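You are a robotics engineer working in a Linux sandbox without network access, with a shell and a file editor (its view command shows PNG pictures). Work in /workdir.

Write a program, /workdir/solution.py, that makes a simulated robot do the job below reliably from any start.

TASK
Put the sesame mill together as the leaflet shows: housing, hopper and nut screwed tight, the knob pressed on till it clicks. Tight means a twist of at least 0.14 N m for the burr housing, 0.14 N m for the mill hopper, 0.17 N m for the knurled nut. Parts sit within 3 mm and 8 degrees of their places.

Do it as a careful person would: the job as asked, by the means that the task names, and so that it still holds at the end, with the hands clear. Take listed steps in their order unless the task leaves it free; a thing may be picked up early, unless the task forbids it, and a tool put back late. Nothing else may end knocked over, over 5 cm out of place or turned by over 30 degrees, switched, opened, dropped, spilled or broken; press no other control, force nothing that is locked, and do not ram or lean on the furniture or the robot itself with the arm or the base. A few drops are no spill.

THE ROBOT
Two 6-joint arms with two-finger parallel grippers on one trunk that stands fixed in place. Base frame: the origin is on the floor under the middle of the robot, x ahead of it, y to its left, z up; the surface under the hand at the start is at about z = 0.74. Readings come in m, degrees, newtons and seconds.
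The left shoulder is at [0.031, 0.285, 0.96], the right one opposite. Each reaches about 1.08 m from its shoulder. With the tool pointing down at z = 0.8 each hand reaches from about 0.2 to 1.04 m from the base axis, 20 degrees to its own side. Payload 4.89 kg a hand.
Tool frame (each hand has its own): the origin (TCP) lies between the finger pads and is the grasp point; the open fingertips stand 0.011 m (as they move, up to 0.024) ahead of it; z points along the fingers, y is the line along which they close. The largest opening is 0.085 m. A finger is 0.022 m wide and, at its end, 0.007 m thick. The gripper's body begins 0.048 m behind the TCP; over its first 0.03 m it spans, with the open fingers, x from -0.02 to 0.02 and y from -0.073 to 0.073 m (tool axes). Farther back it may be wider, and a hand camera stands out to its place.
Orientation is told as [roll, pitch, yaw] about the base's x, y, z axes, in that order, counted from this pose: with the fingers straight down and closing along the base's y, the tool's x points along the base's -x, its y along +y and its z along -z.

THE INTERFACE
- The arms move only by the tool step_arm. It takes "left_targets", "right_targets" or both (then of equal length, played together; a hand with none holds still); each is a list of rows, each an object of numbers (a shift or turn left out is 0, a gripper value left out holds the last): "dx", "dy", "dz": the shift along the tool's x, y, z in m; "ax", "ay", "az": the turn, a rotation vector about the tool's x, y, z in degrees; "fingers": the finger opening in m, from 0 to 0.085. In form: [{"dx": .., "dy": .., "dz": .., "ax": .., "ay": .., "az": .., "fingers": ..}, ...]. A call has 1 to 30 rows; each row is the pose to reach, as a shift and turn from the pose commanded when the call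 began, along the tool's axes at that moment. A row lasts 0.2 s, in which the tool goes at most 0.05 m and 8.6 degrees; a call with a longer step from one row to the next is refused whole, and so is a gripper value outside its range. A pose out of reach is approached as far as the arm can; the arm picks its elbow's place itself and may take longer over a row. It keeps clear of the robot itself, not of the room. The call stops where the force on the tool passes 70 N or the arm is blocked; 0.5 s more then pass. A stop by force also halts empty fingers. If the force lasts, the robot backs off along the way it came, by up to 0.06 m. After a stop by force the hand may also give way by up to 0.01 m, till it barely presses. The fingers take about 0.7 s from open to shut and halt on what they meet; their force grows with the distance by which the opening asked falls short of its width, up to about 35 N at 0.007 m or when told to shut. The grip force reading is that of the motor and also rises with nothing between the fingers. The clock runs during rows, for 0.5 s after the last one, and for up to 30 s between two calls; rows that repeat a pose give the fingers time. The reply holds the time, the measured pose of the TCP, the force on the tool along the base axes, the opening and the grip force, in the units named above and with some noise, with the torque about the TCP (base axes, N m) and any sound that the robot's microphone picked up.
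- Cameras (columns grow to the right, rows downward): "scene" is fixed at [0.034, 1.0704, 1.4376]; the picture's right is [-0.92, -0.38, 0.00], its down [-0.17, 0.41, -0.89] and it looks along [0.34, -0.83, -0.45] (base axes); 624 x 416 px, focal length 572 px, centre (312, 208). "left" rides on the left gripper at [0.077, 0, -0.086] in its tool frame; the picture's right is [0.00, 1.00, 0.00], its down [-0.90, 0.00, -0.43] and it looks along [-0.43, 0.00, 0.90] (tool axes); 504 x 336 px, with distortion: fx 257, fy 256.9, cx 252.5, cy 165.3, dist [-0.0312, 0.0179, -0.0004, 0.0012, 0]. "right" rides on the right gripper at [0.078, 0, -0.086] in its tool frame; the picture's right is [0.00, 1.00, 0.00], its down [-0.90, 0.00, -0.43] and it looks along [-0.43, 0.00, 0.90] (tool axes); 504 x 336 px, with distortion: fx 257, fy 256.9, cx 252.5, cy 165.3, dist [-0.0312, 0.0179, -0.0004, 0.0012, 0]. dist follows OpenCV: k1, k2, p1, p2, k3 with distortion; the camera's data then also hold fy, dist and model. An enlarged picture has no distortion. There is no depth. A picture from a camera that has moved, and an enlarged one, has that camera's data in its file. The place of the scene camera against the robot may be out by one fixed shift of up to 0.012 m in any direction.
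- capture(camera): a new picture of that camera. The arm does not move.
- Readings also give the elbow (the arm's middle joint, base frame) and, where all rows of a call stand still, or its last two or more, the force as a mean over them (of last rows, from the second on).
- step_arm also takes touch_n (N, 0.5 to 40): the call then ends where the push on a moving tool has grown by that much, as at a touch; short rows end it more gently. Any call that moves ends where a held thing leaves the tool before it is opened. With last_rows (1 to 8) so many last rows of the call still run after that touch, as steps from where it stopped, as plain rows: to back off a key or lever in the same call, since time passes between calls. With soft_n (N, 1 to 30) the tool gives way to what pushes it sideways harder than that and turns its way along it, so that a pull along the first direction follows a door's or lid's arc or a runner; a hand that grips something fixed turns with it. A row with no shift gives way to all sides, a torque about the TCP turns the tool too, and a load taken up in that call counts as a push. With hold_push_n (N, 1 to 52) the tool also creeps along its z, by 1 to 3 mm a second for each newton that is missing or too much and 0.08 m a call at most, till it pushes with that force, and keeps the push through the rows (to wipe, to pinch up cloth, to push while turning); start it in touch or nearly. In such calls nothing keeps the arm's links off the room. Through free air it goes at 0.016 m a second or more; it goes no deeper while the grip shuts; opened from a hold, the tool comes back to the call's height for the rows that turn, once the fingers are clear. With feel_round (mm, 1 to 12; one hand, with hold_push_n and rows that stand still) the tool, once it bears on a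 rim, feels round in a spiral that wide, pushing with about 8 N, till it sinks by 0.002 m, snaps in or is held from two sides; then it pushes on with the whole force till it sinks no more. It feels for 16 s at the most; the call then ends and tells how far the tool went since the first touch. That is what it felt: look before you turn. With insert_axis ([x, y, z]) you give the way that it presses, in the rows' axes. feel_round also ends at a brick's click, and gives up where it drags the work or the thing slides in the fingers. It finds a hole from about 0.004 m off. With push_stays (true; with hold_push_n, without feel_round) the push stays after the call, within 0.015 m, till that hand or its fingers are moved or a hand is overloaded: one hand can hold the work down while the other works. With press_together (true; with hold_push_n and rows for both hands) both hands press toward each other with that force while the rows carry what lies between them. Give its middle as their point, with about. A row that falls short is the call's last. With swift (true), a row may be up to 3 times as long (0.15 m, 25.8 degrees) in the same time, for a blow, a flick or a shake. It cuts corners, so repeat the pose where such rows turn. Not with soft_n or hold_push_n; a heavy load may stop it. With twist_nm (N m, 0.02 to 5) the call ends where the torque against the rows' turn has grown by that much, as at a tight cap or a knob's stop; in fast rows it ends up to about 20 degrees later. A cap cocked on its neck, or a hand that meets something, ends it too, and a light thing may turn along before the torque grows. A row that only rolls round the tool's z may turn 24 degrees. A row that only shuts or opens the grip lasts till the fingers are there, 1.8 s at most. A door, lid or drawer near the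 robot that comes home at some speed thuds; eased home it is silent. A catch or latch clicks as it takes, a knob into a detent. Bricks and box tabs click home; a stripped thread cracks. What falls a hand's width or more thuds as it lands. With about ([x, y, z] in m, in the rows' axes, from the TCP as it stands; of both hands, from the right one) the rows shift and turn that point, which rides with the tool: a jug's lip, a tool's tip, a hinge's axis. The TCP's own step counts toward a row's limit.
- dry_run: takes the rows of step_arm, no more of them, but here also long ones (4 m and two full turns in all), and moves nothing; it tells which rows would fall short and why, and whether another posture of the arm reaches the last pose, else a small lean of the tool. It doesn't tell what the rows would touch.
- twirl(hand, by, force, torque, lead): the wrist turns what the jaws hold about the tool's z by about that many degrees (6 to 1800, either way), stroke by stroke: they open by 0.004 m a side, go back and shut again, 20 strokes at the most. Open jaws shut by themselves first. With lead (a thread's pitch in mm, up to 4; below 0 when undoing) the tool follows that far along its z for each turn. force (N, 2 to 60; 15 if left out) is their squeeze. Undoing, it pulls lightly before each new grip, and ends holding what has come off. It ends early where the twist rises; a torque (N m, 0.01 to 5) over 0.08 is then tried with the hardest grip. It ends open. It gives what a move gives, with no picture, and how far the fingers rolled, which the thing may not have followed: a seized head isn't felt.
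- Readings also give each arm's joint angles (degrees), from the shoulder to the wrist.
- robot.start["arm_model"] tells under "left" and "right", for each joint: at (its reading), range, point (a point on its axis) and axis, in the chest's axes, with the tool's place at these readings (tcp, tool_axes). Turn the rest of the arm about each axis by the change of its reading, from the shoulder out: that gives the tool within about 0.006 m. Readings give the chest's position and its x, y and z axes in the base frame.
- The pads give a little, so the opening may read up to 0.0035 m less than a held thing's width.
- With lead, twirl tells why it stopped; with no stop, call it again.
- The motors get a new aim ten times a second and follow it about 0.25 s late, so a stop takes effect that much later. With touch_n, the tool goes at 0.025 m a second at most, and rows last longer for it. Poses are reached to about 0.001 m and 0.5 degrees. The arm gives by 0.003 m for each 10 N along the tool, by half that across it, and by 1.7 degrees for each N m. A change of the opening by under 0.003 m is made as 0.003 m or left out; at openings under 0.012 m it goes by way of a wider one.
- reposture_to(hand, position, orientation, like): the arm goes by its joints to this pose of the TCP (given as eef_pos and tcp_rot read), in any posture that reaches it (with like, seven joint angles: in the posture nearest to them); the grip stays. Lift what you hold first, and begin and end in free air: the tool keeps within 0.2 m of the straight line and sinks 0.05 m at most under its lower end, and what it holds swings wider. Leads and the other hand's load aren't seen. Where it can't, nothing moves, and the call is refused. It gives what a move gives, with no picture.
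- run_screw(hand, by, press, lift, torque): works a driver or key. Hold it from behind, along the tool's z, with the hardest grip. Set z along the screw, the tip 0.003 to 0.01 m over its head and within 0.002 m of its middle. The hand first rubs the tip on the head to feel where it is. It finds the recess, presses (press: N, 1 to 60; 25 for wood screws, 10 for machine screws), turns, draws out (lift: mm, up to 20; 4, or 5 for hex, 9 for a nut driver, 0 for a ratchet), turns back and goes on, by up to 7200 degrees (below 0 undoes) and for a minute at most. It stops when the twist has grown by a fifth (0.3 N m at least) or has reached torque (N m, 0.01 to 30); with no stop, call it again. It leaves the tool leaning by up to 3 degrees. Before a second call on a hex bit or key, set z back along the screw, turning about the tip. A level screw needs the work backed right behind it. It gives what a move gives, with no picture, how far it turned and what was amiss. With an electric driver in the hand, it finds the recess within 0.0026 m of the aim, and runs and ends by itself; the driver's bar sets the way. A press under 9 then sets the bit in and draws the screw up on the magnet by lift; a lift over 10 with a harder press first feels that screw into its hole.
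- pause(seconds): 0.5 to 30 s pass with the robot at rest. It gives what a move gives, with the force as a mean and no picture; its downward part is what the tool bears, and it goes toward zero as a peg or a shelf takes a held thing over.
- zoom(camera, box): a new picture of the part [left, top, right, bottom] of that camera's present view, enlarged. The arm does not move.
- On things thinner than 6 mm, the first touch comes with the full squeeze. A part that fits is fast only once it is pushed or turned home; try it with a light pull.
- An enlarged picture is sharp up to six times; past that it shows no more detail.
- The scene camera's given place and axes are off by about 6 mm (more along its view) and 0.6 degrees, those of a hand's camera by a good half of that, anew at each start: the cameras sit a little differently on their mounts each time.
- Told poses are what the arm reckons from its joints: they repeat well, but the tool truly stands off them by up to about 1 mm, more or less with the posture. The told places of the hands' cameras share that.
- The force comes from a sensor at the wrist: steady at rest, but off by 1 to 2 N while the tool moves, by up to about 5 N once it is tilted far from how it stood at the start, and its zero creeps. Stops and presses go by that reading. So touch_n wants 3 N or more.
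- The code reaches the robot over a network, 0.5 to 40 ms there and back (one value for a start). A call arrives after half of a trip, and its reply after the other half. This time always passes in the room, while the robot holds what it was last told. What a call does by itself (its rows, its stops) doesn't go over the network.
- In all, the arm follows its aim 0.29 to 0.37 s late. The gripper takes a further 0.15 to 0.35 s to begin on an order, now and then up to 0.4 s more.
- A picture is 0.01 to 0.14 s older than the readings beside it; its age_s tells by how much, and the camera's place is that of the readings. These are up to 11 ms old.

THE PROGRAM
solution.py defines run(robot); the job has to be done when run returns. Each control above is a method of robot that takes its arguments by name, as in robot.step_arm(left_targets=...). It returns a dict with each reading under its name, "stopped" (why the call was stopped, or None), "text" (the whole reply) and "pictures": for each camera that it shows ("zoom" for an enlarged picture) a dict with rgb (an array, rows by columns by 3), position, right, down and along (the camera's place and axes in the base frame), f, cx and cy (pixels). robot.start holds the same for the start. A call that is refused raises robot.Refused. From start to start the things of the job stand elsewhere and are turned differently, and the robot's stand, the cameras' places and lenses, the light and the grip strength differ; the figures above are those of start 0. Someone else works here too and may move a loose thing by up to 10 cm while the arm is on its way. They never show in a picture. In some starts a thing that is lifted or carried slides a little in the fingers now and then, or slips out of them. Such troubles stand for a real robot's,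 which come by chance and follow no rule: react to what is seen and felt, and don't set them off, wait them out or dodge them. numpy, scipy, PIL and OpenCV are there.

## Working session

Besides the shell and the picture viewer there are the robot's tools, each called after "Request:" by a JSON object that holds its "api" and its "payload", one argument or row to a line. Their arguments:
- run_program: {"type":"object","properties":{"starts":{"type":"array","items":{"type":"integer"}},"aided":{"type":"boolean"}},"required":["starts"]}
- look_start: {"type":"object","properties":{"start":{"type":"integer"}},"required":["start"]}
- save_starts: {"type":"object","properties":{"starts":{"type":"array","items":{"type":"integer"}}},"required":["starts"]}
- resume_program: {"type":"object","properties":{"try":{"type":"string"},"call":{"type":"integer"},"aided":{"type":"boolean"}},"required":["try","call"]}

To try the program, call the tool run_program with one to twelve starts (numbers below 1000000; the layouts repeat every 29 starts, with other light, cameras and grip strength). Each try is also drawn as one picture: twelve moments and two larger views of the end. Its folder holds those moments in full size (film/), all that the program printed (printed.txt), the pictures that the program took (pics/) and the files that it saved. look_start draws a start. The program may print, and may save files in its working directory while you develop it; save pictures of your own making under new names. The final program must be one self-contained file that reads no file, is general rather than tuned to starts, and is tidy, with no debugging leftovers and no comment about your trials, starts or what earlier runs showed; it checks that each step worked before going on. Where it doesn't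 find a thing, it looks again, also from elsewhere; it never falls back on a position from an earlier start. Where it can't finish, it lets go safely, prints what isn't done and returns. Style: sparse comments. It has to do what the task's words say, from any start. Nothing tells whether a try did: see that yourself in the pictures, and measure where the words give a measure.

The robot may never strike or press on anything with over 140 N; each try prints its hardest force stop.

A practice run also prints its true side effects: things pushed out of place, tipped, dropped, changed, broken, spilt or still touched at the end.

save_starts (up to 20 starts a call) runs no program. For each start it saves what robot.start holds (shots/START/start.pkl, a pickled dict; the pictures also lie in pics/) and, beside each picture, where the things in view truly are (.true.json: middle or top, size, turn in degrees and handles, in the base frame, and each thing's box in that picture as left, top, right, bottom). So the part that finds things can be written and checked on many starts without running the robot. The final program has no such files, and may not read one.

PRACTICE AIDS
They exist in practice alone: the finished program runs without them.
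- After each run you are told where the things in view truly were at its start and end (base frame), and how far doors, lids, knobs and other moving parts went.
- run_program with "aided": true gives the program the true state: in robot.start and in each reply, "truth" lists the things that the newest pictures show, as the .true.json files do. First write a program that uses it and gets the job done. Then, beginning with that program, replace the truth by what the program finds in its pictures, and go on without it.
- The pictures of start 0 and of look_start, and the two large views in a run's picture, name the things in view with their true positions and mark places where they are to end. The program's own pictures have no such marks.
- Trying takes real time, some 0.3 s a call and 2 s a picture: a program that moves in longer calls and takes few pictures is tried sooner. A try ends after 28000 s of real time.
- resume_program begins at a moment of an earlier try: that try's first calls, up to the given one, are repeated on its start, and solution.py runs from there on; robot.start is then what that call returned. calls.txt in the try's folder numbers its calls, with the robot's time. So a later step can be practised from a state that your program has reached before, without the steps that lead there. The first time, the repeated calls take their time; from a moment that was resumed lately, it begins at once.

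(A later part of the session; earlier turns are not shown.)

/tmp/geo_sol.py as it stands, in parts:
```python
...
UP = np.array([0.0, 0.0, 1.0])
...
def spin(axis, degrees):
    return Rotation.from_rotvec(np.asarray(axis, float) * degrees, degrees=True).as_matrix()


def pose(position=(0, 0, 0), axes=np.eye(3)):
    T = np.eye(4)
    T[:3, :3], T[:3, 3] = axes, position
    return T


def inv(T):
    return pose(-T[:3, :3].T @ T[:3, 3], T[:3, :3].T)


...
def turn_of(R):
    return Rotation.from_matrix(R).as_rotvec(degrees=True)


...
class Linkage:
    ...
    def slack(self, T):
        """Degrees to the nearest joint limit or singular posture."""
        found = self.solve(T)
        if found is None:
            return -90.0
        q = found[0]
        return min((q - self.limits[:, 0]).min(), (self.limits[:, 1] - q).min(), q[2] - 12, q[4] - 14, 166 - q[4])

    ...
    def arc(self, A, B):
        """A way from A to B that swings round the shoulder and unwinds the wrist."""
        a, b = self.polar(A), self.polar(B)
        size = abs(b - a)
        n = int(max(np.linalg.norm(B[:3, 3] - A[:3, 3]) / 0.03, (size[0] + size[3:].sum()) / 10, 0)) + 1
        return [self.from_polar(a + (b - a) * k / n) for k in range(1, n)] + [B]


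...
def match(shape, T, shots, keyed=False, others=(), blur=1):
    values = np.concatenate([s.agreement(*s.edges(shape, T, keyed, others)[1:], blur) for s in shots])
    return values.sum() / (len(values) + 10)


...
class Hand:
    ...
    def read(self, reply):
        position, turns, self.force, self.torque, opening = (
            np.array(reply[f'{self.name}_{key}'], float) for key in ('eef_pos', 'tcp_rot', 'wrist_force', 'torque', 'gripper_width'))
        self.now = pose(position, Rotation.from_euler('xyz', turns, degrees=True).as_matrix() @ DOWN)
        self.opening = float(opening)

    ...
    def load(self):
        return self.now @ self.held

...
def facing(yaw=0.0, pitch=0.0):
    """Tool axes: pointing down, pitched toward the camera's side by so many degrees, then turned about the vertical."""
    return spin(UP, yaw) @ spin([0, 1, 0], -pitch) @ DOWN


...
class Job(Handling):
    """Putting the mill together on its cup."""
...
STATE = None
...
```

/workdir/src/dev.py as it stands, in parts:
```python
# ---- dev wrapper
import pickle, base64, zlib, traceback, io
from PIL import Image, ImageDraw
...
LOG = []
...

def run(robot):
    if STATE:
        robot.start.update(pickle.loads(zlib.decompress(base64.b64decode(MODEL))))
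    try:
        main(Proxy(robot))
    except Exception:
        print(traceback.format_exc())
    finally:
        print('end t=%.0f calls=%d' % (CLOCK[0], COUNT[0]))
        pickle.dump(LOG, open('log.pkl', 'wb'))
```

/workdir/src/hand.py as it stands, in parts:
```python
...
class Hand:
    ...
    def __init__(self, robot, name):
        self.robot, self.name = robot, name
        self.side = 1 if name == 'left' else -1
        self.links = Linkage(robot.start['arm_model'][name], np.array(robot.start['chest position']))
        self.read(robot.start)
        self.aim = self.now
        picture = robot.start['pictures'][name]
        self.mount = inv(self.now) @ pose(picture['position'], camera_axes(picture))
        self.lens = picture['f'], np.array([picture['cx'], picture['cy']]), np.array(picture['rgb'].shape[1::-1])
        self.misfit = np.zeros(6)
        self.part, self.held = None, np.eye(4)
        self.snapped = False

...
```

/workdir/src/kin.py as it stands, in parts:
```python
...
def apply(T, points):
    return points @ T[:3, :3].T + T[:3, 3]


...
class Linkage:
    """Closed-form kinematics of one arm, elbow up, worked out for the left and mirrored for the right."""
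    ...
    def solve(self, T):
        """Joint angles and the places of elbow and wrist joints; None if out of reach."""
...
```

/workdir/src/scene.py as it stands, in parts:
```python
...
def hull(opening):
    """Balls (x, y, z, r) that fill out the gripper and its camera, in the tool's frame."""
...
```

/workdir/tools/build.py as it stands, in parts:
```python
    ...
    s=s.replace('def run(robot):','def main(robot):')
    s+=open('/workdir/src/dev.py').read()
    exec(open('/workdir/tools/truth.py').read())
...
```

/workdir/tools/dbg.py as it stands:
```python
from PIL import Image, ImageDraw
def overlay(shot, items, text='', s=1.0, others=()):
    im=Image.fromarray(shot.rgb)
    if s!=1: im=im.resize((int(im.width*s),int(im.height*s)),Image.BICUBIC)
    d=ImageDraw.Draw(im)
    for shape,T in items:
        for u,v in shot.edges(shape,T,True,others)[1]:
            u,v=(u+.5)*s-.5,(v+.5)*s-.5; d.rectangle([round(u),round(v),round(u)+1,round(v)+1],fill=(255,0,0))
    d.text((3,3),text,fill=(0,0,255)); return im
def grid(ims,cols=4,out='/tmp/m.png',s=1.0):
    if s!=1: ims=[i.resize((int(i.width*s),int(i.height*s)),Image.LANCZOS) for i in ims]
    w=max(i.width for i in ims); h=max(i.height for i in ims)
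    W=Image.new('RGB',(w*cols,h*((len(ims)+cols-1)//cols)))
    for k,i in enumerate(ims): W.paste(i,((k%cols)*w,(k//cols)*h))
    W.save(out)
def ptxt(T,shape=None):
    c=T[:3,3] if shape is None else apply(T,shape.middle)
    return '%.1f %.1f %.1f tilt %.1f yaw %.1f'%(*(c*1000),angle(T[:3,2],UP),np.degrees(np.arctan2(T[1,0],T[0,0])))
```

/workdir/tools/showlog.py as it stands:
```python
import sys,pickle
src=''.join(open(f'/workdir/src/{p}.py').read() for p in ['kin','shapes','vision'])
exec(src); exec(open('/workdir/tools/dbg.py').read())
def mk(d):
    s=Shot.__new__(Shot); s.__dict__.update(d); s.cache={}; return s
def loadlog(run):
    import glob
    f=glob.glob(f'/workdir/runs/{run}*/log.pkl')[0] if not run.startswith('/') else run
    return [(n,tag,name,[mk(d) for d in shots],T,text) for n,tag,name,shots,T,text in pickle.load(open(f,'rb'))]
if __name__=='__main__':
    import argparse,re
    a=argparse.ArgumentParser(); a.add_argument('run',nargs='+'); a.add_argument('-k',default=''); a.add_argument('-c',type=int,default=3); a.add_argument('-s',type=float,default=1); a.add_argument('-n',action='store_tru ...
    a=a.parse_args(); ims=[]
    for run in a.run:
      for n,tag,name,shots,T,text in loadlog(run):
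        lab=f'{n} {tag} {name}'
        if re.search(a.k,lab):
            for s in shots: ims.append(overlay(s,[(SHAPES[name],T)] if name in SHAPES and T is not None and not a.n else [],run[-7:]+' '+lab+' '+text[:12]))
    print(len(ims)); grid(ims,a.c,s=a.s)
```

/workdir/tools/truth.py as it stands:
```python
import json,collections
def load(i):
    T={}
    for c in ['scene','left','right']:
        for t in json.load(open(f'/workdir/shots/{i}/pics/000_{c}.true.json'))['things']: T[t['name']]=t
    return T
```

```bash
cd /workdir && cut -c1-190 runs/032_start13/printed.txt | head -60; echo ======; cut -c1-190 runs/032_start15/printed.txt | head -62
```

```text
[14] glance cup (690.4 74.2 730.4 t0.9>146 y0.1) 0.69 | 
calibrate left 6 [  0.5   -2.51  -9.75   0.43  -4.68   3.54 680.74  74.87 787.06] 0.221
calibrate right 6 [ -2.69  -1.55  -0.51  -7.3    6.56  -0.25 679.83  75.34 785.18] 0.134
boards [[0.59, 0.365, 0.0], [0.603, -0.225, -10.5]] leaflet (792.5 45.0 739.2 t0.0>0 y1.5)
[64] glance ring (780.2 491.2 737.9 t2.0>-101 y-0.0) 0.81 | housing 0.36 shaft 0.09 cone 0.33 sleeve 0.26 hopper 0.38 lid 0.25 crank 0.20 nut 0.15 knob 0.29
[66] glance lid (549.2 -15.0 741.2 t0.4>-88 y-0.0) 0.80 | housing 0.25 shaft 0.13 cone 0.11 sleeve 0.19 hopper 0.42 crank 0.10 nut 0.13 knob 0.43
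[68] glance cone (606.0 347.2 751.0 t1.9>-68 y-0.0) 0.62 | housing 0.09 shaft 0.12 sleeve 0.16 hopper 0.08 crank 0.47 nut 0.19 knob 0.31
[70] glance crank (702.4 -170.3 758.3 t3.2>114 y-100.2) 0.77 | housing 0.06 shaft 0.13 sleeve 0.17 hopper 0.13 nut 0.07 knob 0.36
[72] glance sleeve (535.5 254.6 745.6 t0.3>-72 y-0.0) 0.71 | housing 0.12 shaft 0.23 hopper 0.11 nut 0.19 knob 0.30
[73] glance nut (659.3 -182.4 750.1 t0.9>174 y-0.0) 0.74 | housing 0.12 shaft 0.14 hopper 0.12 knob 0.64
[74] glance housing (470.9 450.0 748.2 t0.4>-162 y-0.0) 0.71 | shaft 0.19 hopper 0.49 knob 0.42
[75] glance hopper (668.5 -333.0 747.6 t0.1>84 y0.0) 0.73 | shaft 0.27 knob 0.47
[77] glance knob (450.0 -139.2 747.6 t47.8>6 y14.5) 0.75 | shaft 0.29
[78] glance shaft (529.5 242.9 739.9 t2.1>114 y0.0) 0.33 | 
[80] glance shaft (259.7 -371.2 740.3 t0.3>-119 y0.0) 0.32 | 
[81] glance shaft (269.8 -367.1 740.7 t1.1>13 y0.0) 0.23 | 
[83] glance shaft (679.1 285.2 751.5 t0.2>178 y-0.0) 0.53 | 
[83] snapshot pre_housing t=151
[88] locate housing (470.5 449.4 750.1 t0.0>149 y133.7) match 0.73 0.65 free (470.6 449.3 750.1 t0.2>140 y-150.0)
[97] gripped housing 0.058 merit 20.2 (470.4 449.0 775.3 t0.3>-110 y-1.1)
[100] mill cup (680.7 75.0 739.2 t0.0>4 y-0.0) match 0.52
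[101] held housing (738.0 75.5 802.4 t0.1>74 y134.8) kept match 0.67 (0.0 0.2 -25.2 t0.3>72 y134.8) -> (0.1 0.0 -25.2 t0.4>59 y134.8)
[106] lowered housing left 7.3 palm -63.9 True [-0.8 -0.1  0.7]
[109] mill cup (680.1 74.7 739.2 t0.0>9 y-0.0) match 0.50
[110] held housing (738.5 74.9 803.4 t0.2>55 y134.8) kept match 0.65 (0.1 0.0 -25.2 t0.4>59 y134.8) -> (0.1 0.0 -25.2 t0.4>62 y134.8)
[115] lowered housing left 6.8 palm -63.9 True [ 0.4 -0.2  0. ]
[118] mill cup (680.0 74.3 739.2 t0.0>2 y-0.0) match 0.50
[119] held housing (738.5 74.7 803.6 t0.2>61 y134.8) kept match 0.66 (0.1 0.0 -25.2 t0.4>62 y134.8) -> (0.1 0.1 -25.2 t0.3>65 y134.7)
[124] lowered housing left 6.9 palm -63.9 True [ 0.   0.6 -0.3]
[127] held housing (471.5 449.7 765.8 t1.0>-9 y129.1) SLID match 0.69 (0.1 0.1 -25.2 t0.3>65 y134.7) -> (1.1 0.0 -30.4 t1.1>7 y130.1)
Again: the housing does not go into its place.
[135] locate housing (470.5 449.8 749.5 t0.0>178 y-46.5) match 0.70 0.66 free (470.6 449.8 749.4 t0.3>171 y-0.0)
[144] gripped housing 0.058 merit 20.2 (470.5 450.4 775.9 t0.4>55 y-1.3)
[147] mill cup (679.9 74.7 739.2 t0.0>-1 y-0.0) match 0.51
[148] held housing (739.8 75.7 803.5 t0.1>-163 y-45.1) kept match 0.66 (0.1 -0.5 -26.4 t0.4>-124 y-45.2) -> (0.2 0.2 -26.3 t0.4>-136 y-45.4)
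[153] lowered housing left 6.3 palm -65.0 True [-0.2  0.2 -0.1]
[153] snapshot housing_on t=247
[155] stroke 110 False foot 4.9 [-4.   2.5 17. ] [-0.04  0.19  0.02] 0.058
[164] stroke 330 False foot -0.6 [-3.7  0.6 17.7] [0.06 0.1  0.03] 0.0576
[175] stroke 394 True foot -6.4 [-2.2 -0.4 18. ] [0.02 0.21 0.26] 0.0576
[179] stroke 407 True foot -6.6 [-2.2 -0.2 18.4] [0.09 0.13 0.2 ] 0.0576
[183] stroke 421 True foot -6.6 [-2.7  0.2 18.1] [0.04 0.15 0.12] 0.0576
[187] stroke 434 True foot -6.9 [-3.2  0.8 18.4] [-0.16 -0.02  0.18] 0.0576
[191] stroke 448 True foot -7.0 [-2.3  0.3 18. ] [0.03 0.15 0.22] 0.0576
[195] stroke 461 True foot -6.9 [-2.7 -0.2 18.4] [0.03 0.09 0.26] 0.0576
[199] stroke 579 True foot -6.7 [-0.1  0.5 18. ] [0.01 0.23 0.14] 0.0576
[210] stroke 592 True foot -7.5 [-3.6  2.2 18.6] [0.01 0.23 0.16] 0.0576
[221] stroke 606 True foot -8.1 [-2.5 -0.1 17.8] [0.08 0.2  0.13] 0.0576
[232] stroke 620 True foot -8.8 [-2.1 -0.7 18.4] [0.08 0.23 0.27] 0.0576
[235] snapshot pre_shaft t=361
[239] locate shaft (678.8 285.5 750.3 t0.0>-158 y26.8) match 0.73 0.45 free (678.9 285.5 750.6 t0.1>-177 y-0.0)
[248] gripped shaft 0.0072 merit 20.2 (678.8 284.8 846.7 t0.4>-127 y-3.6)
[251] mill housing (681.1 74.3 777.5 t0.0>177 y41.8) match 0.66
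[252] held shaft (736.4 73.7 824.4 t0.1>96 y30.1) kept match 0.48 (-0.4 0.2 -96.4 t0.4>57 y30.4) -> (-0.3 -0.0 -96.4 t0.2>38 y30.2)
[257] lowered shaft left 2.9 palm -113.9 True [ 0.5 -0.2  0.4]
[260] mill housing (680.9 74.3 777.5 t0.1>179 y34.2) match 0.61
[261] held shaft (738.9 74.4 825.8 t0.2>8 y30.1) kept match 0.50 (-0.3 -0.0 -96.4 t0.2>38 y30.2) -> (-0.3 0.0 -96.4 t0.2>22 y30.2)
[266] lowered shaft left 3.3 palm -113.9 True [ 0.5 -0.7  0.2]
[269] mill housing (680.9 74.6 777.4 t0.0>179 y34.7) match 0.61
[270] held shaft (738.4 74.6 825.2 t0.3>17 y30.2) kept match 0.51 (-0.3 0.0 -96.4 t0.2>22 y30.2) -> (-0.4 -0.1 -96.3 t0.3>27 y30.3)
======
[14] glance cup (417.7 24.0 731.7 t0.7>96 y0.1) 0.72 | 
calibrate left 6 [ -3.1   -1.26  -6.26  -6.24  -3.5   -4.7  415.63  22.24 786.21] 0.216
calibrate right 6 [ -1.17  -0.75   4.33  -2.46 -10.9   -1.36 415.67  22.56 786.54] 0.128
boards [[0.415, 0.272, 10.5], [0.435, -0.333, 0.0]] leaflet (642.5 -87.5 740.5 t0.0>0 y10.5)
[56] glance knob (408.1 -143.2 748.6 t83.6>-161 y-165.2) 0.79 | housing 0.16 shaft 0.09 cone 0.12 ring 0.31 sleeve 0.17 hopper 0.12 lid 0.17 crank 0.14 nut 0.20
[58] glance ring (288.6 136.7 744.6 t16.7>-176 y179.9) 0.85 | housing 0.32 shaft 0.16 cone 0.37 sleeve 0.24 hopper 0.30 lid 0.23 crank 0.22 nut 0.12
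[60] glance cone (409.2 236.5 750.2 t1.3>136 y0.0) 0.63 | housing 0.09 shaft 0.15 sleeve 0.14 hopper 0.07 lid 0.13 crank 0.37 nut 0.16
[61] glance nut (378.3 -336.8 749.9 t1.2>118 y-0.0) 0.76 | housing 0.09 shaft 0.12 sleeve 0.15 hopper 0.07 lid 0.14 crank 0.13
[63] glance crank (527.0 -263.0 754.6 t3.2>126 y-90.7) 0.82 | housing 0.06 shaft 0.35 sleeve 0.20 hopper 0.10 lid 0.14
[65] glance hopper (288.3 -246.7 747.7 t14.4>-180 y180.0) 0.73 | housing 0.46 shaft 0.32 sleeve 0.40 lid 0.35
[66] glance sleeve (409.9 349.8 744.3 t0.1>-161 y-0.0) 0.71 | housing 0.08 shaft 0.13 lid 0.18
[68] glance lid (484.2 -465.9 748.9 t18.9>-91 y-90.0) 0.86 | housing 0.18 shaft 0.15
[70] glance housing (705.2 297.2 739.1 t0.4>142 y0.0) 0.67 | shaft 0.11
[72] glance shaft (181.7 216.0 739.8 t1.1>-58 y0.0) 0.19 | 
[74] glance shaft (211.3 -183.4 740.2 t0.5>-2 y0.0) 0.27 | 
[75] glance shaft (198.1 190.7 741.3 t1.1>89 y-0.0) 0.29 | 
[77] glance shaft (520.5 211.1 744.5 t0.2>133 y-0.0) 0.68 | 
[77] snapshot pre_housing t=152
[82] locate housing (703.4 297.6 740.5 t0.0>141 y-88.4) match 0.66 0.66 free (703.5 297.5 740.5 t0.4>142 y0.1)
[91] gripped housing 0.0577 merit 20.2 (703.5 297.1 766.7 t0.4>-122 y1.4)
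[94] mill cup (415.6 22.5 740.5 t0.0>125 y-0.0) match 0.63
[95] held housing (473.3 22.6 803.9 t0.2>161 y-89.7) kept match 0.61 (-0.2 0.4 -26.2 t0.4>57 y-89.8) -> (-0.1 0.3 -26.1 t0.4>80 y-89.6)
[100] lowered housing left 4.3 palm -64.8 True [-0.9  0.2  1. ]
[100] snapshot housing_on t=186
[102] stroke 110 False foot 3.1 [-1.2  1.7 17.5] [0.1  0.07 0.03] 0.0577
[111] stroke 330 False foot 0.4 [-1.6  1.8 18. ] [0.06 0.17 0.03] 0.058
[122] stroke 538 True foot -5.6 [ 0.2  1.1 14.8] [0.07 0.15 0.3 ] 0.0577
[125] snapshot pre_shaft t=234
[129] locate shaft (519.3 212.7 749.1 t0.0>104 y-12.6) match 0.67 0.54 free (519.4 212.6 749.1 t0.1>115 y-0.0)
[138] gripped shaft 0.0067 merit 20.1 (519.6 212.5 845.2 t0.3>152 y17.3)
[141] mill housing (417.0 22.1 778.7 t0.0>109 y-35.3) match 0.77
[142] held shaft (473.7 22.9 826.8 t0.2>31 y-29.7) kept match 0.38 (-0.5 0.6 -96.1 t0.3>-43 y-29.9) -> (-0.5 0.3 -96.2 t0.1>13 y-29.9)
[147] lowered shaft left -0.5 palm -113.7 True [-0.2 -0.4  0.3]
[149] snapshot pre_cone t=269
[153] locate cone (408.5 237.2 748.9 t0.0>158 y-8.3) match 0.69 0.71 free (409.0 237.3 749.2 t1.5>-162 y-0.0)
[162] gripped cone 0.0179 merit 20.0 (408.0 237.3 788.1 t0.0>0 y21.5)
[165] mill housing (417.0 21.9 778.7 t0.0>169 y-35.4) match 0.74
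[166] shaft tip (416.4 22.3 779.8 t0.0>78 y-31.3) match 0.60
[167] held cone (473.7 21.7 905.3 t0.2>55 y-30.5) kept match 0.75 (0.4 -0.3 -39.2 t0.0>136 y-29.8) -> (0.4 0.4 -39.2 t0.0>-27 y-30.2)
[172] lowered cone left 8.0 palm 8.0 False [-0.3  0.1  0.2]
[175] check cone (417.0 22.2 793.5 t0.2>145 y-30.7) match 0.56 up -0.0
[175] snapshot pre_ring t=302
[179] locate ring (287.8 138.4 746.3 t16.9>-169 y81.8) match 0.71 0.70 free (287.8 138.4 746.2 t16.9>-169 y149.8)
[188] gripped ring 0.0409 merit 18.7 (276.3 136.4 785.1 t17.3>-170 y5.7)
[191] mill housing (417.0 22.1 778.7 t0.0>-128 y38.6) match 0.76
[192] held ring (435.8 76.5 906.3 t0.3>154 y144.9) kept match 0.50 (-0.5 -0.0 -40.5 t0.5>-20 y75.1) -> (-0.5 0.4 -40.5 t0.4>-15 y75.6)
[197] lowered ring left 7.1 palm 7.2 True [ 0.1 -0.1  0.3]
[200] check ring (417.2 21.9 799.9 t0.1>-62 y38.2) match 0.58 up 7.0
Again: the ring has not sunk to its seat.
[209] gripped ring 0.0409 merit 13.4 (416.8 22.1 839.7 t0.6>-58 y-7.0)
[212] mill housing (417.1 21.9 778.7 t0.0>167 y-34.9) match 0.73
[213] held ring (475.3 15.5 905.1 t0.4>95 y38.5) kept match 0.48 (0.7 -0.4 -39.8 t0.5>129 y45.2) -> (0.6 0.2 -39.9 t0.6>132 y45.0)
[215] lowered ring left 7.5 palm 7.9 False [ 0.3  0.  -0.5]
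[218] check ring (417.0 22.2 799.5 t0.1>-31 y-34.4) match 0.64 up 6.5
Again: the ring has not sunk to its seat.
[227] gripped ring 0.0409 merit 13.7 (417.6 22.5 839.7 t0.3>-76 y-4.4)
[230] mill housing (416.7 22.2 778.7 t0.0>171 y-34.2) match 0.72
[231] held ring (473.9 17.6 904.8 t0.1>147 y-35.4) kept match 0.51 (-0.5 -0.5 -40.2 t0.2>90 y-30.0) -> (-0.7 0.4 -40.3 t0.3>109 y-30.5)
[236] lowered ring left 7.8 palm 7.5 False [-0.1  0.  -0.3]
[239] check ring (416.5 22.2 799.4 t0.1>-151 y-33.2) match 0.67 up 6.5
Again: the ring has not sunk to its seat.
[248] gripped ring 0.0409 merit 13.7 (416.2 22.5 840.6 t0.2>-93 y-3.3)
```

```bash
cd /workdir && python tools/showlog.py 032_start13 032_start15 -k 'mill housing' -c 5 -s 0.7; sed -n 328,336p runs/032_start15/calls.txt | cut -c1-300
```

```text
15
328 530.4 s zoom
329 532.4 s step_arm
330 532.4 s zoom
331 535.0 s step_arm
332 536.6 s step_arm
333 536.7 s zoom
334 538.7 s step_arm
335 538.7 s zoom
336 541.3 s step_arm
```

View /tmp/m.png

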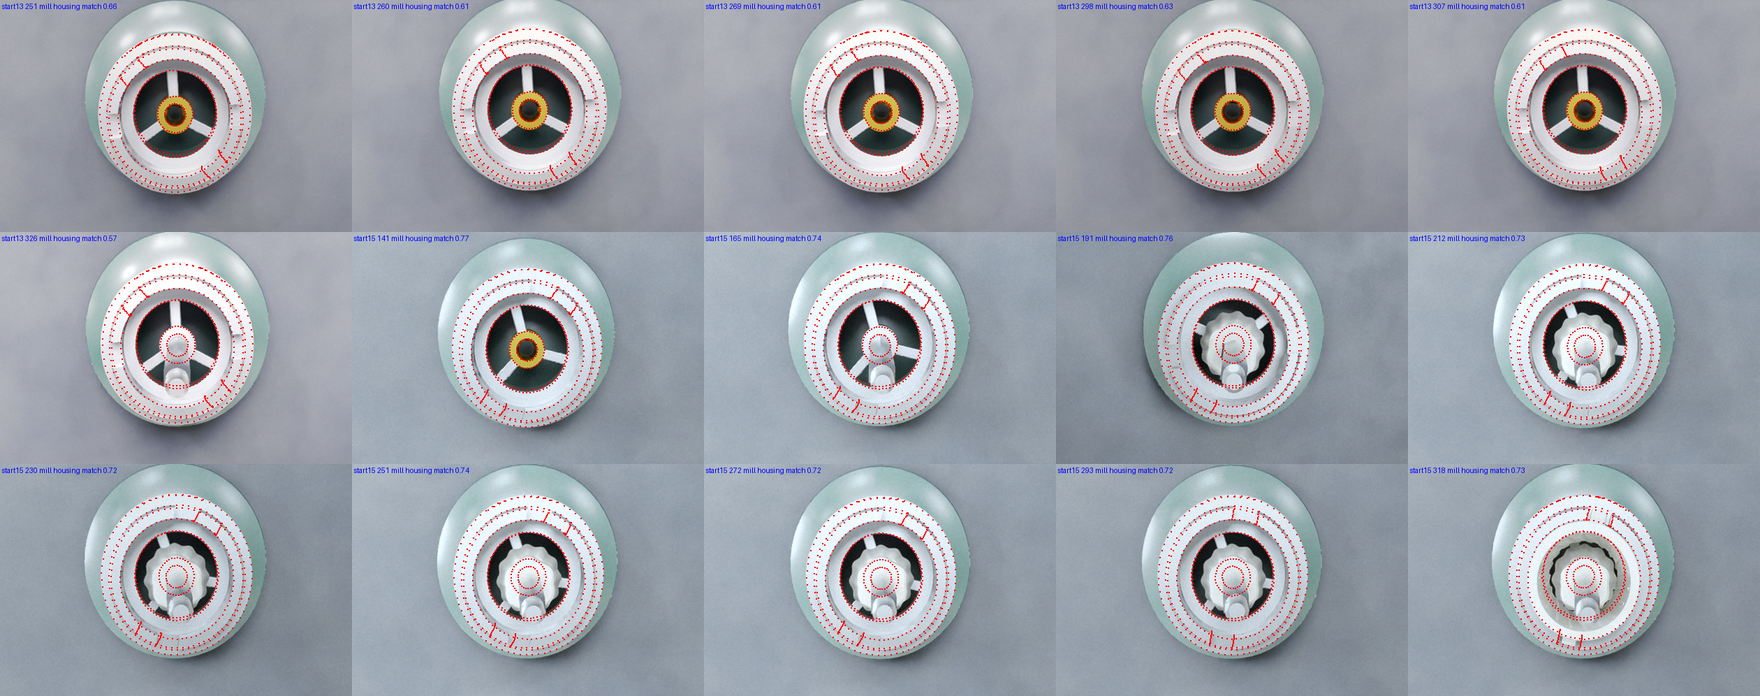

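```bash
cd /workdir
python - <<'EOF'
s=open('src/dev.py').read()
s=s.replace('''def run(robot):
    if STATE:''','''_print = print
TRACE = []


def print(*a):
    line = ' '.join(map(str, a))
    TRACE.append(line)
    if re.match(r'Again|Not |The mill|end t|Traceback|.*(SLID|SOUND heard: thud|STOP)', line):
        _print(line[:150] if not line.startswith('Traceback') else line)


def run(robot):
    if STATE:''').replace("import pickle, base64","import re, pickle, base64").replace("        pickle.dump(LOG, open('log.pkl', 'wb'))","        pickle.dump(LOG, open('log.pkl', 'wb'))\n        open('trace.txt', 'w').write('\\n'.join(TRACE) + '\\n')")
open('src/dev.py','w').write(s)
EOF
cat > exp/d1.py <<'EOF'
def main(robot):
    job = Job(robot)
    rng = np.random.default_rng(1)
    out = []
    for k in range(700):
        hand = job.hands[k % 2]
        far = k % 10 > 7
        for _ in range(999):
            r, a = (rng.uniform(0.7, 0.9) if far else rng.uniform(0.17, 0.42)), rng.uniform(-80, 60)
            p = np.array([0.031 + r * np.cos(np.radians(a)), hand.side * (0.285 + r * np.sin(np.radians(a))), rng.uniform(0.77, 1.0)])
            T = pose(p, spin(spin(UP, rng.uniform(0, 360))[:, 0], rng.choice([0, 0, 12, 25, 45])) @ facing(rng.uniform(-180, 180)))
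            if -5 < hand.links.slack(T) < (15 if far else 30) and p[0] > 0.2:
                break
        try:
            path = hand.links.arc(hand.aim, T)
        except Exception:
            continue
        path = path[::-(len(path) // 29 + 1)][::-1]
        rows = []
        for B in path:
            step = inv(hand.aim) @ B
            rows.append(dict(zip(('dx', 'dy', 'dz', 'ax', 'ay', 'az'), np.r_[step[:3, 3], turn_of(step[:3, :3])].tolist())))
        try:
            o = robot.dry_run(**{hand.name + '_targets': rows})
            out.append((hand.name, path, o['text'], {k: v for k, v in o.items() if k not in ('text', 'pictures')}))
        except robot.Refused as e:
            out.append((hand.name, path, 'REFUSED ' + str(e), {}))
    pickle.dump(out, open('dry.pkl', 'wb'))
EOF
python tools/build.py --exp exp/d1.py
```

```text
(no output)
```

Request:
{"api": "run_program", "payload": {
  "starts": [0],
  "aided": true
}}

```text
start 0: the program ran to its end; ended at 8 s after 700 calls; force stops 0; side effects: none; picture: runs/033_start0/film.png
truly, at the start (base frame, m): mill cup middle [0.501, -0.068, 0.763], turned 67.0 degrees; mill shaft middle [0.514, 0.16, 0.803], turned -90.0 degrees; cone burr middle [0.473, 0.293, 0.762], turned 75.0 degrees; ring burr middle [0.444, 0.05, 0.752], turned -112.0 degrees; spacer sleeve middle [0.635, 0.377, 0.762], turned -31.0 degrees; hopper lid middle [0.24, -0.208, 0.748], turned -160.0 degrees; mill crank middle [0.523, -0.287, 0.768], turned -87.0 degrees; burr housing middle [0.298, 0.157, 0.764], turned -174.0 degrees; mill hopper middle [0.43, -0.237, 0.774], turned -8.0 degrees; knurled nut middle [0.455, -0.339, 0.757], turned -131.0 degrees; crank knob middle [0.405, -0.538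, 0.752], turned 90.0 degrees; crank board middle [0.435, -0.33, 0.749], turned -87.0 degrees; burr board middle [0.424, 0.24, 0.752], turned -90.0 degrees; mill leaflet middle [0.729, 0.008, 0.873], turned -94.0 degrees
truly, at the end (base frame, m): mill cup middle [0.501, -0.068, 0.763], turned 67.0 degrees; mill shaft middle [0.514, 0.16, 0.803], turned -90.0 degrees; cone burr middle [0.473, 0.293, 0.762], turned 75.0 degrees; ring burr middle [0.444, 0.05, 0.752], turned -112.0 degrees; spacer sleeve middle [0.635, 0.377, 0.762], turned -31.0 degrees; hopper lid middle [0.24, -0.208, 0.748], turned -160.0 degrees; mill crank middle [0.523, -0.287, 0.768], turned -87.0 degrees; burr housing middle [0.298, 0.157, 0.764], turned -174.0 degrees; mill hopper middle [0.43, -0.237, 0.774], turned -8.0 degrees; knurled nut middle [0.455, -0.339, 0.757], turned -131.0 degrees; crank knob middle [0.405, -0.538, 0.752], turned 90.0 degrees; crank board middle [0.435, -0.33, 0.749], turned -87.0 degrees; burr board middle [0.424, 0.24, 0.752], turned -90.0 degrees; mill leaflet middle [0.729, 0.008, 0.873], turned -94.0 degrees
end t=0 calls=700
```

```bash
cd /workdir && python - <<'EOF'
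import pickle,re,collections
D=pickle.load(open('runs/033_start0/dry.pkl','rb'))
print(len(D))
c=collections.Counter(re.sub(r'[-\d.]+','N',d[2])[:260] for d in D)
for k,v in c.most_common(14): print(v,repr(k))
print(D[0][3].keys())
for d in D[:40]:
    if 'short' in d[2]: print(d[2][:900]); break
st=pickle.load(open('shots/0/start.pkl','rb')); print(st['arm_model']['left']['range'])
EOF
```

```text
700
452 'every row is in reach'
19 "right hand would fall short: row N (row N: the arm would meet the robot's body; short by N m and N degrees; no clear posture reaches the last pose from here; it does with the tool turned by [N, N, N] degrees about the base axes)"
16 "right hand would fall short: row N, N (row N: the arm would meet the robot's body; short by N m and N degrees; no clear posture reaches the last pose from here; it does with the tool turned by [N, N, N] degrees about the base axes)"
15 "left hand would fall short: row N (row N: the arm would meet the robot's body; short by N m and N degrees; no clear posture reaches the last pose from here; it does with the tool turned by [N, N, N] degrees about the base axes)"
14 'right hand would fall short: row N (row N: joint N at its end (N is at the shoulder); short by N m and N degrees; another posture of the arm reaches the last pose)'
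11 'right hand would fall short: row N, N (row N: joint N at its end (N is at the shoulder); short by N m and N degrees; another posture of the arm reaches the last pose)'
11 "left hand would fall short: row N, N (row N: the arm would meet the robot's body; short by N m and N degrees; no clear posture reaches the last pose from here; it does with the tool turned by [N, N, N] degrees about the base axes)"
10 'left hand would fall short: row N (row N: joint N at its end (N is at the shoulder); short by N m and N degrees; another posture of the arm reaches the last pose)'
9 "right hand would fall short: row N, N, N (row N: the arm would meet the robot's body; short by N m and N degrees; no clear posture reaches the last pose from here; it does with the tool turned by [N, N, N] degrees about the base axes)"
7 'left hand would fall short: row N, N (row N: joint N at its end (N is at the shoulder); short by N m and N degrees; another posture of the arm reaches the last pose)'
7 'right hand would fall short: row N, N, N, N, N (row N: joint N at its end (N is at the shoulder); short by N m and N degrees; another posture of the arm reaches the last pose)'
6 "left hand would fall short: row N, N, N, N (row N: the arm would meet the robot's body; short by N m and N degrees; no clear posture reaches the last pose from here; it does with the tool turned by [N, N, N] degrees about the base axes)"
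5 "left hand would fall short: row N, N (row N: the arm would meet the robot's body; short by N m and N degrees; another posture of the arm reaches the last pose)"
5 "right hand would fall short: row N, N (row N: the arm would meet the robot's body; short by N m and N degrees; another posture of the arm reaches the last pose)"
dict_keys(['stopped', 'left hand would fall short', 'truth'])
left hand would fall short: row 19, 20, 21, 22 (row 19: the arm would meet the robot's body; short by 0.009 m and 1.0 degrees; no clear posture reaches the last pose from here; it does with the tool turned by [7.0, 13.0, 0.0] degrees about the base axes)
[[-170.0, 170.0], [-95.0, 112.0], [0.0, 0.0], [2.0, 164.0], [-66.0, 273.0], [-170.0, 170.0], [-175.0, 175.0]]
```

```bash
cd /workdir && cat > /tmp/a.py <<'EOF'
import pickle,re,collections
exec(open('src/kin.py').read())
np.set_printoptions(suppress=True,linewidth=200)
D=pickle.load(open('runs/033_start0/dry.pkl','rb'))
st=pickle.load(open('shots/0/start.pkl','rb'))
L={h:Linkage(st['arm_model'][h],np.array(st['chest position'])) for h in('left','right')}
X=[];Y=[];why=[]
for h,path,text,_ in D:
    m=re.search(r'\(row (\d+): ([^;]*);',text)
    n=int(m.group(1))-1 if m else len(path)
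    for k,T in enumerate(path[:n+1]):
        f=L[h].solve(T)
        if f is None: continue
        if k<n-2 : continue
        M=L[h].mirror
        X.append(np.r_[f[0],(f[1]@M[:3,:3]).ravel(),(M@T@M)[:3,3],(M@T@M)[:3,2],(M@T@M)[:3,0],L[h].slack(T)]); Y.append(k==n); why.append(m.group(2)[:22] if k==n else '')
X=np.array(X);Y=np.array(Y);why=np.array(why)
pickle.dump((X,Y,why),open('/tmp/dry.pkl','wb'))
for w in set(why):
    s=why==w
    print(repr(w),s.sum(),'slack pct',np.percentile(X[s,-1],[0,10,50,90,100]).round(0))
b=np.char.startswith(why,'the arm')
print(np.c_[X[b][:,:6].round(0),X[b][:,-1].round(0),(X[b][:,9:21]*1000).round(0)][np.argsort(-X[b][:,-1])][:45])
EOF
python /tmp/a.py
```

```text
np.str_('') 1400 slack pct [-2.  8. 19. 32. 70.]
np.str_('joint 3 at its end (1 ') 3 slack pct [ 3.  5. 13. 17. 18.]
np.str_('joint 6 at its end (1 ') 87 slack pct [-5. -3. 17. 32. 40.]
np.str_('the arm would meet the') 158 slack pct [-3.  2. 12. 52. 64.]
[[  35.   38.   79.  128.   79. -111.   64.  562.   72. 1121.  486.  -38. 1121.  566.  -94. 1140.  576. -159.  907.]
 [  36.   28.   76.  104.   90.  103.   64.  530.   76. 1240.  451.  -32. 1240.  532.  -91. 1240.  532.  -91.  998.]
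 [  37.   30.   74.  104.   90.   88.   62.  531.   63. 1236.  450.  -44. 1236.  530. -104. 1236.  530. -104.  994.]
 [  37.   29.   73.   98.   95.   49.   61.  531.   65. 1252.  450.  -42. 1252.  530. -102. 1246.  530.  -76. 1005.]
 [  37.   31.   72.  103.   90.  -97.   60.  540.   59. 1236.  459.  -48. 1236.  539. -108. 1236.  540. -109.  994.]
 [  35.   37.   72.  104.   85. -110.   60.  577.   63. 1168.  501.  -47. 1168.  583. -104. 1158.  551. -109.  919.]
 [  34.   35.   72.  102.   94.   60.   60.  572.   69. 1192.  496.  -42. 1192.  578.  -98. 1183.  569.  -71.  943.]
 [  34.   39.   71.  110.   97.   71.   59.  583.   62. 1157.  508.  -48. 1157.  590. -105. 1157.  606.  -80.  917.]
 [  34.   35.   71.  105.   90.   -9.   59.  571.   71. 1206.  496.  -40. 1206.  579.  -96. 1206.  579.  -96.  964.]
 [  50.   42.   68.  110.   90. -117.   56.  478.  -82. 1142.  375. -168. 1142.  439. -245. 1142.  440. -245.  900.]
 [  42.   42.   68.  110.   90.  -10.   56.  544.  -20. 1141.  454. -119. 1141.  528. -186. 1141.  528. -186.  899.]
 [  35.   39.   78.  117.   90. -119.   56.  567.   67. 1112.  491.  -43. 1112.  573. -100. 1112.  573. -100.  870.]
 [  35.   34.   68.   91.   99.   58.   56.  574.   66. 1229.  498.  -45. 1229.  578. -100. 1210.  563.  -43.  975.]
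 [  48.   45.   67.  128.   91.    1.   55.  503.  -73. 1117.  403. -163. 1117.  467. -234. 1145.  515. -282.  913.]
 [  49.   44.   66.  111.   90.   44.   54.  493.  -83. 1123.  391. -171. 1123.  456. -247. 1124.  456. -247.  882.]
 [  48.   33.   65.   95.   97.  -99.   53.  471.  -42. 1265.  371. -131. 1265.  438. -205. 1261.  454. -179. 1021.]
 [  33.   36.   79.  128.   66.   99.   52.  564.   87. 1132.  491.  -25. 1132.  572.  -79. 1154.  558. -187.  937.]
 [  48.   46.   64.  110.   90.  -24.   52.  512.  -81. 1117.  413. -171. 1117.  480. -245. 1117.  480. -245.  875.]
 [  35.   32.   91.  148.   68. -124.   51.  514.   98. 1106.  436.  -12. 1106.  510.  -64. 1149.  537. -193.  946.]
 [  48.   36.   63.   99.   90.   66.   51.  485.  -57. 1243.  384. -146. 1243.  451. -221. 1243.  451. -221. 1001.]
 [  34.   43.   62.  105.   90.   48.   50.  613.   46. 1170.  538.  -65. 1170.  621. -121. 1170.  621. -121.  928.]
 [  49.   35.   62.   97.   90.  -53.   50.  478.  -57. 1261.  377. -146. 1261.  443. -221. 1261.  443. -221. 1019.]
 [  48.   45.   63.  108.   90.  128.   47.  507.  -84. 1137.  406. -173. 1137.  473. -248. 1137.  473. -248.  895.]
 [  41.   49.   58.  111.  108.   62.   46.  586.  -34. 1130.  498. -135. 1130.  574. -200. 1138.  635. -155.  908.]
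 [  35.   43.   71.  114.   90. -129.   46.  593.   50. 1109.  517.  -60. 1109.  599. -117. 1109.  599. -117.  867.]
 [  43.   43.   58.  109.   91.  -26.   46.  552.  -40. 1202.  460. -138. 1202.  533. -206. 1217.  561. -228.  977.]
 [  37.   39.   57.   96.   90.   98.   45.  584.   25. 1248.  503.  -82. 1248.  583. -143. 1248.  583. -143. 1006.]
 [  62.   51.   64.  146.  109. -130.   45.  383. -184. 1069.  265. -248. 1069.  304. -322. 1122.  431. -392.  928.]
 [  48.   43.   60.  113.   88.  134.   41.  513.  -78. 1177.  414. -169. 1177.  480. -242. 1193.  500. -275.  954.]
 [  34.   51.   51.  117.   75.  -58.   39.  653.   22. 1143.  578.  -90. 1143.  659. -144. 1168.  674. -227.  942.]
 [  47.   37.   64.  102.   90.  136.   39.  498.  -48. 1220.  401. -139. 1220.  469. -212. 1220.  469. -212.  978.]
 [  38.   56.   47.   95.   83.  124.   35.  637.  -33. 1117.  555. -138. 1117.  633. -200. 1104.  590. -204.  866.]
 [  41.   47.   46.   93.   90.   94.   34.  588.  -45. 1227.  500. -146. 1227.  575. -212. 1227.  575. -212.  985.]
 [  42.   48.   45.   94.   90.  -99.   33.  590.  -51. 1218.  501. -151. 1218.  576. -217. 1218.  576. -217.  976.]
 [  40.   50.   45.   92.  100.  121.   33.  608.  -42. 1196.  521. -144. 1196.  598. -208. 1191.  614. -169.  952.]
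 [ -57.  -31.  133.   70.   66.  116.   31.  151.  559. 1245.  263.  485. 1245.  310.  556. 1193.  327.  406. 1004.]
 [ -36.  -23.  131.   68.   82.  144.   31.  229.  543. 1228.  308.  434. 1228.  369.  479. 1162.  261.  361.  981.]
 [-104.  -37.  133.   62.   75.   61.   31.   27.  550. 1258.  157.  583. 1258.  137.  663. 1202.  229.  552. 1008.]
 [ -45.   -8.  132.   84.  112.  145.   30.  248.  605. 1159.  342.  509. 1159.  396.  563. 1094.  230.  524.  923.]
 [ -95.  -34.  135.   68.   87.  -94.   29.   48.  567. 1239.  182.  577. 1239.  175.  661. 1184.  199.  530.  982.]
 [ -46.  -41.  135.   63.   74.   25.   29.  137.  500. 1255.  233.  407. 1255.  293.  469. 1205.  261.  337. 1004.]
 [ -81.  -41.  135.   60.   77.   96.   29.   77.  531. 1254.  210.  510. 1254.  223.  592. 1198.  254.  454. 1002.]
 [ -45.  -36.  137.   81.   78.  139.   27.  154.  514. 1232.  249.  419. 1232.  316.  486. 1199.  296.  394.  976.]
 [ -68.  -58.  138.   68.   91.   -9.   26.   70.  445. 1256.  194.  394. 1256.  231.  484. 1236.  208.  440.  999.]
 [ -36.  -44.  139.   60.   69.  -39.   25.  138.  476. 1232.  216.  367. 1232.  283.  415. 1175.  229.  271.  989.]]
```

```bash
cd /workdir && cat > /tmp/a.py <<'EOF'
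import pickle,re,collections
exec(open('src/kin.py').read()); exec(open('src/shapes.py').read()); exec(open('src/scene.py').read().split('class Scene')[0])
np.set_printoptions(suppress=True,linewidth=200)
X,Y,why=pickle.load(open('/tmp/dry.pkl','rb'))
j=np.char.startswith(why,'joint 6')
print(np.sort(X[j][:,5].round(0)))
ok=why==''
print('ok q6 range',np.percentile(X[ok][:,5],[0,1,5,95,99,100]))
print(X[np.char.startswith(why,'joint 3')][:,:6].round(0), X[ok][:,2].max())
b=np.char.startswith(why,'the arm')
near=(X[:,19]>0.03)&(X[:,10]>0.03)&(b|ok)
base=np.array([0.031,0.285,0.96])
def seg(P,a,b):
    t=np.clip((P-a)@(b-a)/((b-a)@(b-a)),0,1); return np.linalg.norm(P-a-t[:,None]*(b-a),axis=1)
F=[]
H=hull(0.085)
for x in X[near]:
    q=x[:6]; el,w1,w2,w3=x[6:18].reshape(4,3); p,z,xx=x[18:27].reshape(3,3); T=pose(p,np.c_[xx,np.cross(z,xx),z])
    P=apply(T,H[:,:3]); ac=np.array([np.sin(np.radians(q[0])),np.cos(np.radians(q[0])),0])
    W=np.array([w1,w2,w3,w3+0.05*z,w3+0.1*z])
    F.append([(seg(P,base+0.138*ac,el+0.138*ac)-H[:,3]).min(),(seg(P,base+UP*0.05,base-UP*0.3)-H[:,3]).min(),seg(W,base+0.138*ac,el+0.138*ac).min(),seg(W,base+UP*0.05,base-UP*0.3).min(),(seg(P,el,w1)-H[:,3]).min(),(seg(P,base,base+0.138*ac)-H[:,3]).min(),(P[:,0]-H[:,3]).min()])
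F=np.array(F)*1000; y=b[near]
print(near.sum(),y.sum())
print('ok min',F[~y].min(0).round(0),'ok p2',np.percentile(F[~y],2,axis=0).round(0))
print(np.c_[F[y].round(0),X[near][y][:,:6].round(0),(X[near][y][:,18:21]*1000).round(0),X[near][y][:,21:24].round(2)][np.argsort(-F[y][:,1])][::2])
pickle.dump((F,y,X[near]),open('/tmp/F.pkl','wb'))
EOF
python /tmp/a.py
```

```text
[-180. -180. -179. -179. -178. -178. -172. -169. -169. -168. -167. -167. -166. -166. -163. -162. -158. -156. -156. -152. -149. -149. -143. -143. -142. -138. -129.  101.  110.  113.  114.  119.  123.
  124.  124.  127.  127.  128.  129.  129.  131.  137.  138.  138.  138.  139.  140.  141.  141.  142.  143.  144.  144.  144.  144.  146.  147.  147.  151.  152.  152.  153.  154.  155.  156.  157.
  159.  160.  160.  162.  164.  165.  165.  165.  168.  171.  172.  173.  175.  177.  178.  178.  179.  179.  179.  179.  180.]
ok q6 range [-176.70518088 -170.05313473 -159.40171413  157.97653699  170.38447084  176.96598469]
[[ -17.   63.   43.   90.  131.  172.]
 [  23.   56.   42.   92.   45. -162.]
 [  35.   61.   52.  127.  128. -157.]] 159.20713479729454
1382 120
ok min [116.  77.  96.  84.  56.  91.  48.] ok p2 [166. 135. 145. 135. 100. 138. 124.]
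[[371.   302.   277.   ...  -0.     0.    -1.  ]
 [339.   295.   259.   ...   0.     0.    -1.  ]
 [356.   286.   271.   ...   0.     0.    -1.  ]
 ...
 [168.   117.   131.   ...   0.08   0.19  -0.98]
 [180.   113.    70.   ...   0.44  -0.5   -0.75]
 [196.    98.   197.   ...   0.01  -0.39  -0.92]]
```

```bash
cd /workdir && cat > /tmp/b.py <<'EOF'
import pickle,numpy as np,sys
np.set_printoptions(suppress=True,linewidth=220,threshold=99999)
F,y,X=pickle.load(open('/tmp/F.pkl','rb'))
print(np.c_[F[y].round(0),X[y][:,:6].round(0),(X[y][:,18:21]*1000).round(0),(X[y][:,9:12]*1000).round(0)][np.argsort(-X[y][:,2])][::2].astype(int))
for lo in range(120,165,5):
    s=(X[:,2]>=lo)&(X[:,2]<lo+5); print(lo,s.sum(),y[s].sum())
EOF
python /tmp/b.py
```

```text
[[ 279  204  177  173  131  205  228  -23  -11  165  146   45   14  334  206  843  145  456 1026]
 [ 284  238  201  184  125  255  220  -36  -31  164  173  102  -14  352  526  942  117  461 1058]
 [ 235  161  163  142  127  173  192  -13  -30  163  133   90  112  260  328  819  132  436 1061]
 [ 248  190  196  175  127  197  199  -31  -35  163  128   90  -83  272  392  826  117  455 1068]
 [ 150  135  146  113  107  127  151   -4  -44  162  122  113  -75  227  392  866  109  423 1081]
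 [ 180  113   70   71  118  130  102   38   15  162  219   83   24  246   67  864  163  339  978]
 [ 160  119  114   81  123  133  121   18  -43  162  136  106  161  246  289  890  110  403 1082]
 [ 296  263  191  203  129  268  279  -22    4  162  176   69 -137  389  311  803  177  466 1005]
 [ 257  202  177  164  127  213  233  -14  -21  161  140   90  135  283  336  813  155  443 1055]
 [ 383  260  293  236  128  276  107 -104  -20  161  118   81   74  206  555  794   36  517 1053]
 [ 207  191  133  130   99  197  219    9   -3  161  167  134 -178  310  415  864  181  400 1021]
 [ 344  264  278  213  127  267  138  -85  -40  161  121   90   37  207  571  842   65  482 1084]
 [ 194  147  148  130  127  158  178    3  -23  161  138   90   69  250  277  819  156  416 1061]
 [ 138  122   74   65  103  136  104   42    3  161  185  131   74  293  244  873  159  332 1008]
 [ 294  242  241  221  127  243  203  -50  -34  161  127   90   38  276  471  837  109  480 1079]
 [ 308  247  207  188  129  263  244  -29  -31  161  147   73  145  375  359  883  133  460 1075]
 [ 226  154  195  167  128  161  179  -26  -42  160  111   80 -105  252  318  840  114  446 1089]
 [ 264  252  221  213  126  249  206  -34  -19  160  148   99  -53  306  469  829  149  479 1055]
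 [ 349  275  241  214  129  293  228  -52  -39  160  139   74 -141  362  482  897  101  473 1087]
 [ 300  244  196  184  131  263  253  -19  -21  160  164   53  119  412  248  923  159  455 1060]
 [ 198  142  133  121  127  154  150   13  -12  160  148   90   43  243  240  800  176  393 1042]
 [ 249  224  176  164  128  226  241   -8  -18  160  166   86  -32  380  313  878  169  435 1056]
 [ 185  169  189  175  127  173  176  -15  -22  160  129   96  -50  246  358  810  161  446 1063]
 [ 284  209  229  202  127  210  215  -46  -45  160  115   90  103  265  438  854   99  460 1096]
 [ 286  211  219  194  127  213  231  -37  -40  160  119   90  119  273  413  850  113  460 1092]
 [ 200  164  143  131  127  175  195   10  -15  160  145   90 -130  253  252  808  176  401 1050]
 [ 305  229  270  229  127  229  182  -67  -36  159  123   90  -13  252  533  847   90  492 1089]
 [ 213  140  197  172  128  141  170  -19  -35  159  119   81   -2  267  308  842  137  446 1089]
 [ 267  204  233  205  127  205  188  -47  -47  159  111   90  -98  262  439  863   96  458 1105]
 [ 265  204  239  209  127  204  185  -49  -50  158  108   90 -122  259  444  871   92  457 1113]
 [ 245  189  248  214  127  189  158  -53  -49  157  108   90  -35  258  459  874   91  461 1116]
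 [ 234  177  225  191  127  177  179  -39  -54  157  103   90 -112  253  403  881   91  445 1123]
 [ 259  204  263  239  127  211  162  -50  -39  156  106   91  -73  246  439  857  113  484 1114]
 [ 314  250  279  228  127  250  168  -69  -47  156  108   90   31  242  520  883   81  475 1125]
 [ 243  182  244  208  127  182  182  -41  -55  154   98   90 -102  253  411  902   89  445 1144]
 [ 196   98  197  161  130  105  123   -4  -50  154  103   67   -9  227  201  917  116  424 1141]
 [ 199  140  104   95  104  140   30   63   35  153  212  129   59  237  108  791  145  250  921]
 [ 338  271  272  224  128  278  191  -60  -57  152  120   88 -104  296  544  978   77  449 1156]
 [ 257  201  237  201  127  209  217  -26  -51  152  101   90  159  257  368  911  108  444 1153]
 [ 184  129  225  184  127  129  153  -19  -58  151   93   90 -100  227  335  921   90  430 1163]
 [ 323  261  323  291  128  261  129  -79  -28  151   98   85  -74  233  510  863   84  547 1124]
 [ 288  202  299  303  129  208  214  -47  -18  149   95   75   67  274  365  857  169  539 1106]
 [ 315  223  326  301  128  226  159  -74  -28  149   90   87   -8  228  470  874   98  551 1132]
 [ 176   88  214  175  128   99  115    5  -63  148   97   88  102  204  262  970   71  419 1186]
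 [ 325  234  334  269  128  234  132  -91  -48  147   79   85    7  214  505  921   59  491 1182]
 [ 294  225  302  261  127  226  159  -57  -52  147   94   90  -81  256  477  947   89  465 1189]
 [ 280  218  295  261  128  221  187  -48  -52  146   92   80  -79  290  410  950   97  461 1192]
 [ 338  242  343  325  129  244  184  -80  -24  146   82   75   21  268  468  898   89  577 1141]
 [ 198  126  265  223  128  132  155  -18  -56  144   83   80   51  227  290  964   96  432 1210]
 [ 319  247  311  268  128  257  182  -57  -56  144   96   81  -81  297  473  990   82  453 1212]
 [ 299  222  333  332  129  222  212  -54  -25  143   84   77   46  280  405  908  156  553 1160]
 [ 369  269  351  359  128  277  205  -76  -13  143   92   87  109  234  513  870  108  617 1122]
 [ 288  190  342  307  129  206  172  -65  -41  142   66   72  -46  274  383  962  105  515 1208]
 [ 273  186  344  297  129  202  155  -63  -43  140   63   75  -63  256  375  971  105  507 1221]
 [ 275  214  325  293  127  225  184  -50  -54  140   86   90 -141  257  446  998   90  456 1240]
 [ 283  181  346  292  127  210  142  -68  -58  138   68   91   -9  208  440  999   70  445 1256]
 [ 347  263  345  335  129  267  265  -45  -36  137   81   78  139  296  394  976  154  514 1232]
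 [ 274  182  351  302  129  189  192  -46  -41  135   63   74   25  261  337 1004  137  500 1255]
 [ 386  272  386  363  129  285   99 -104  -37  133   62   75   61  229  552 1008   27  550 1258]
 [ 300  266  365  396  120  268  210  -45   -8  132   84  112  145  230  524  923  248  605 1159]]
120 13 0
125 30 0
130 118 7
135 216 5
140 226 12
145 197 15
150 212 14
155 145 25
160 42 42
```

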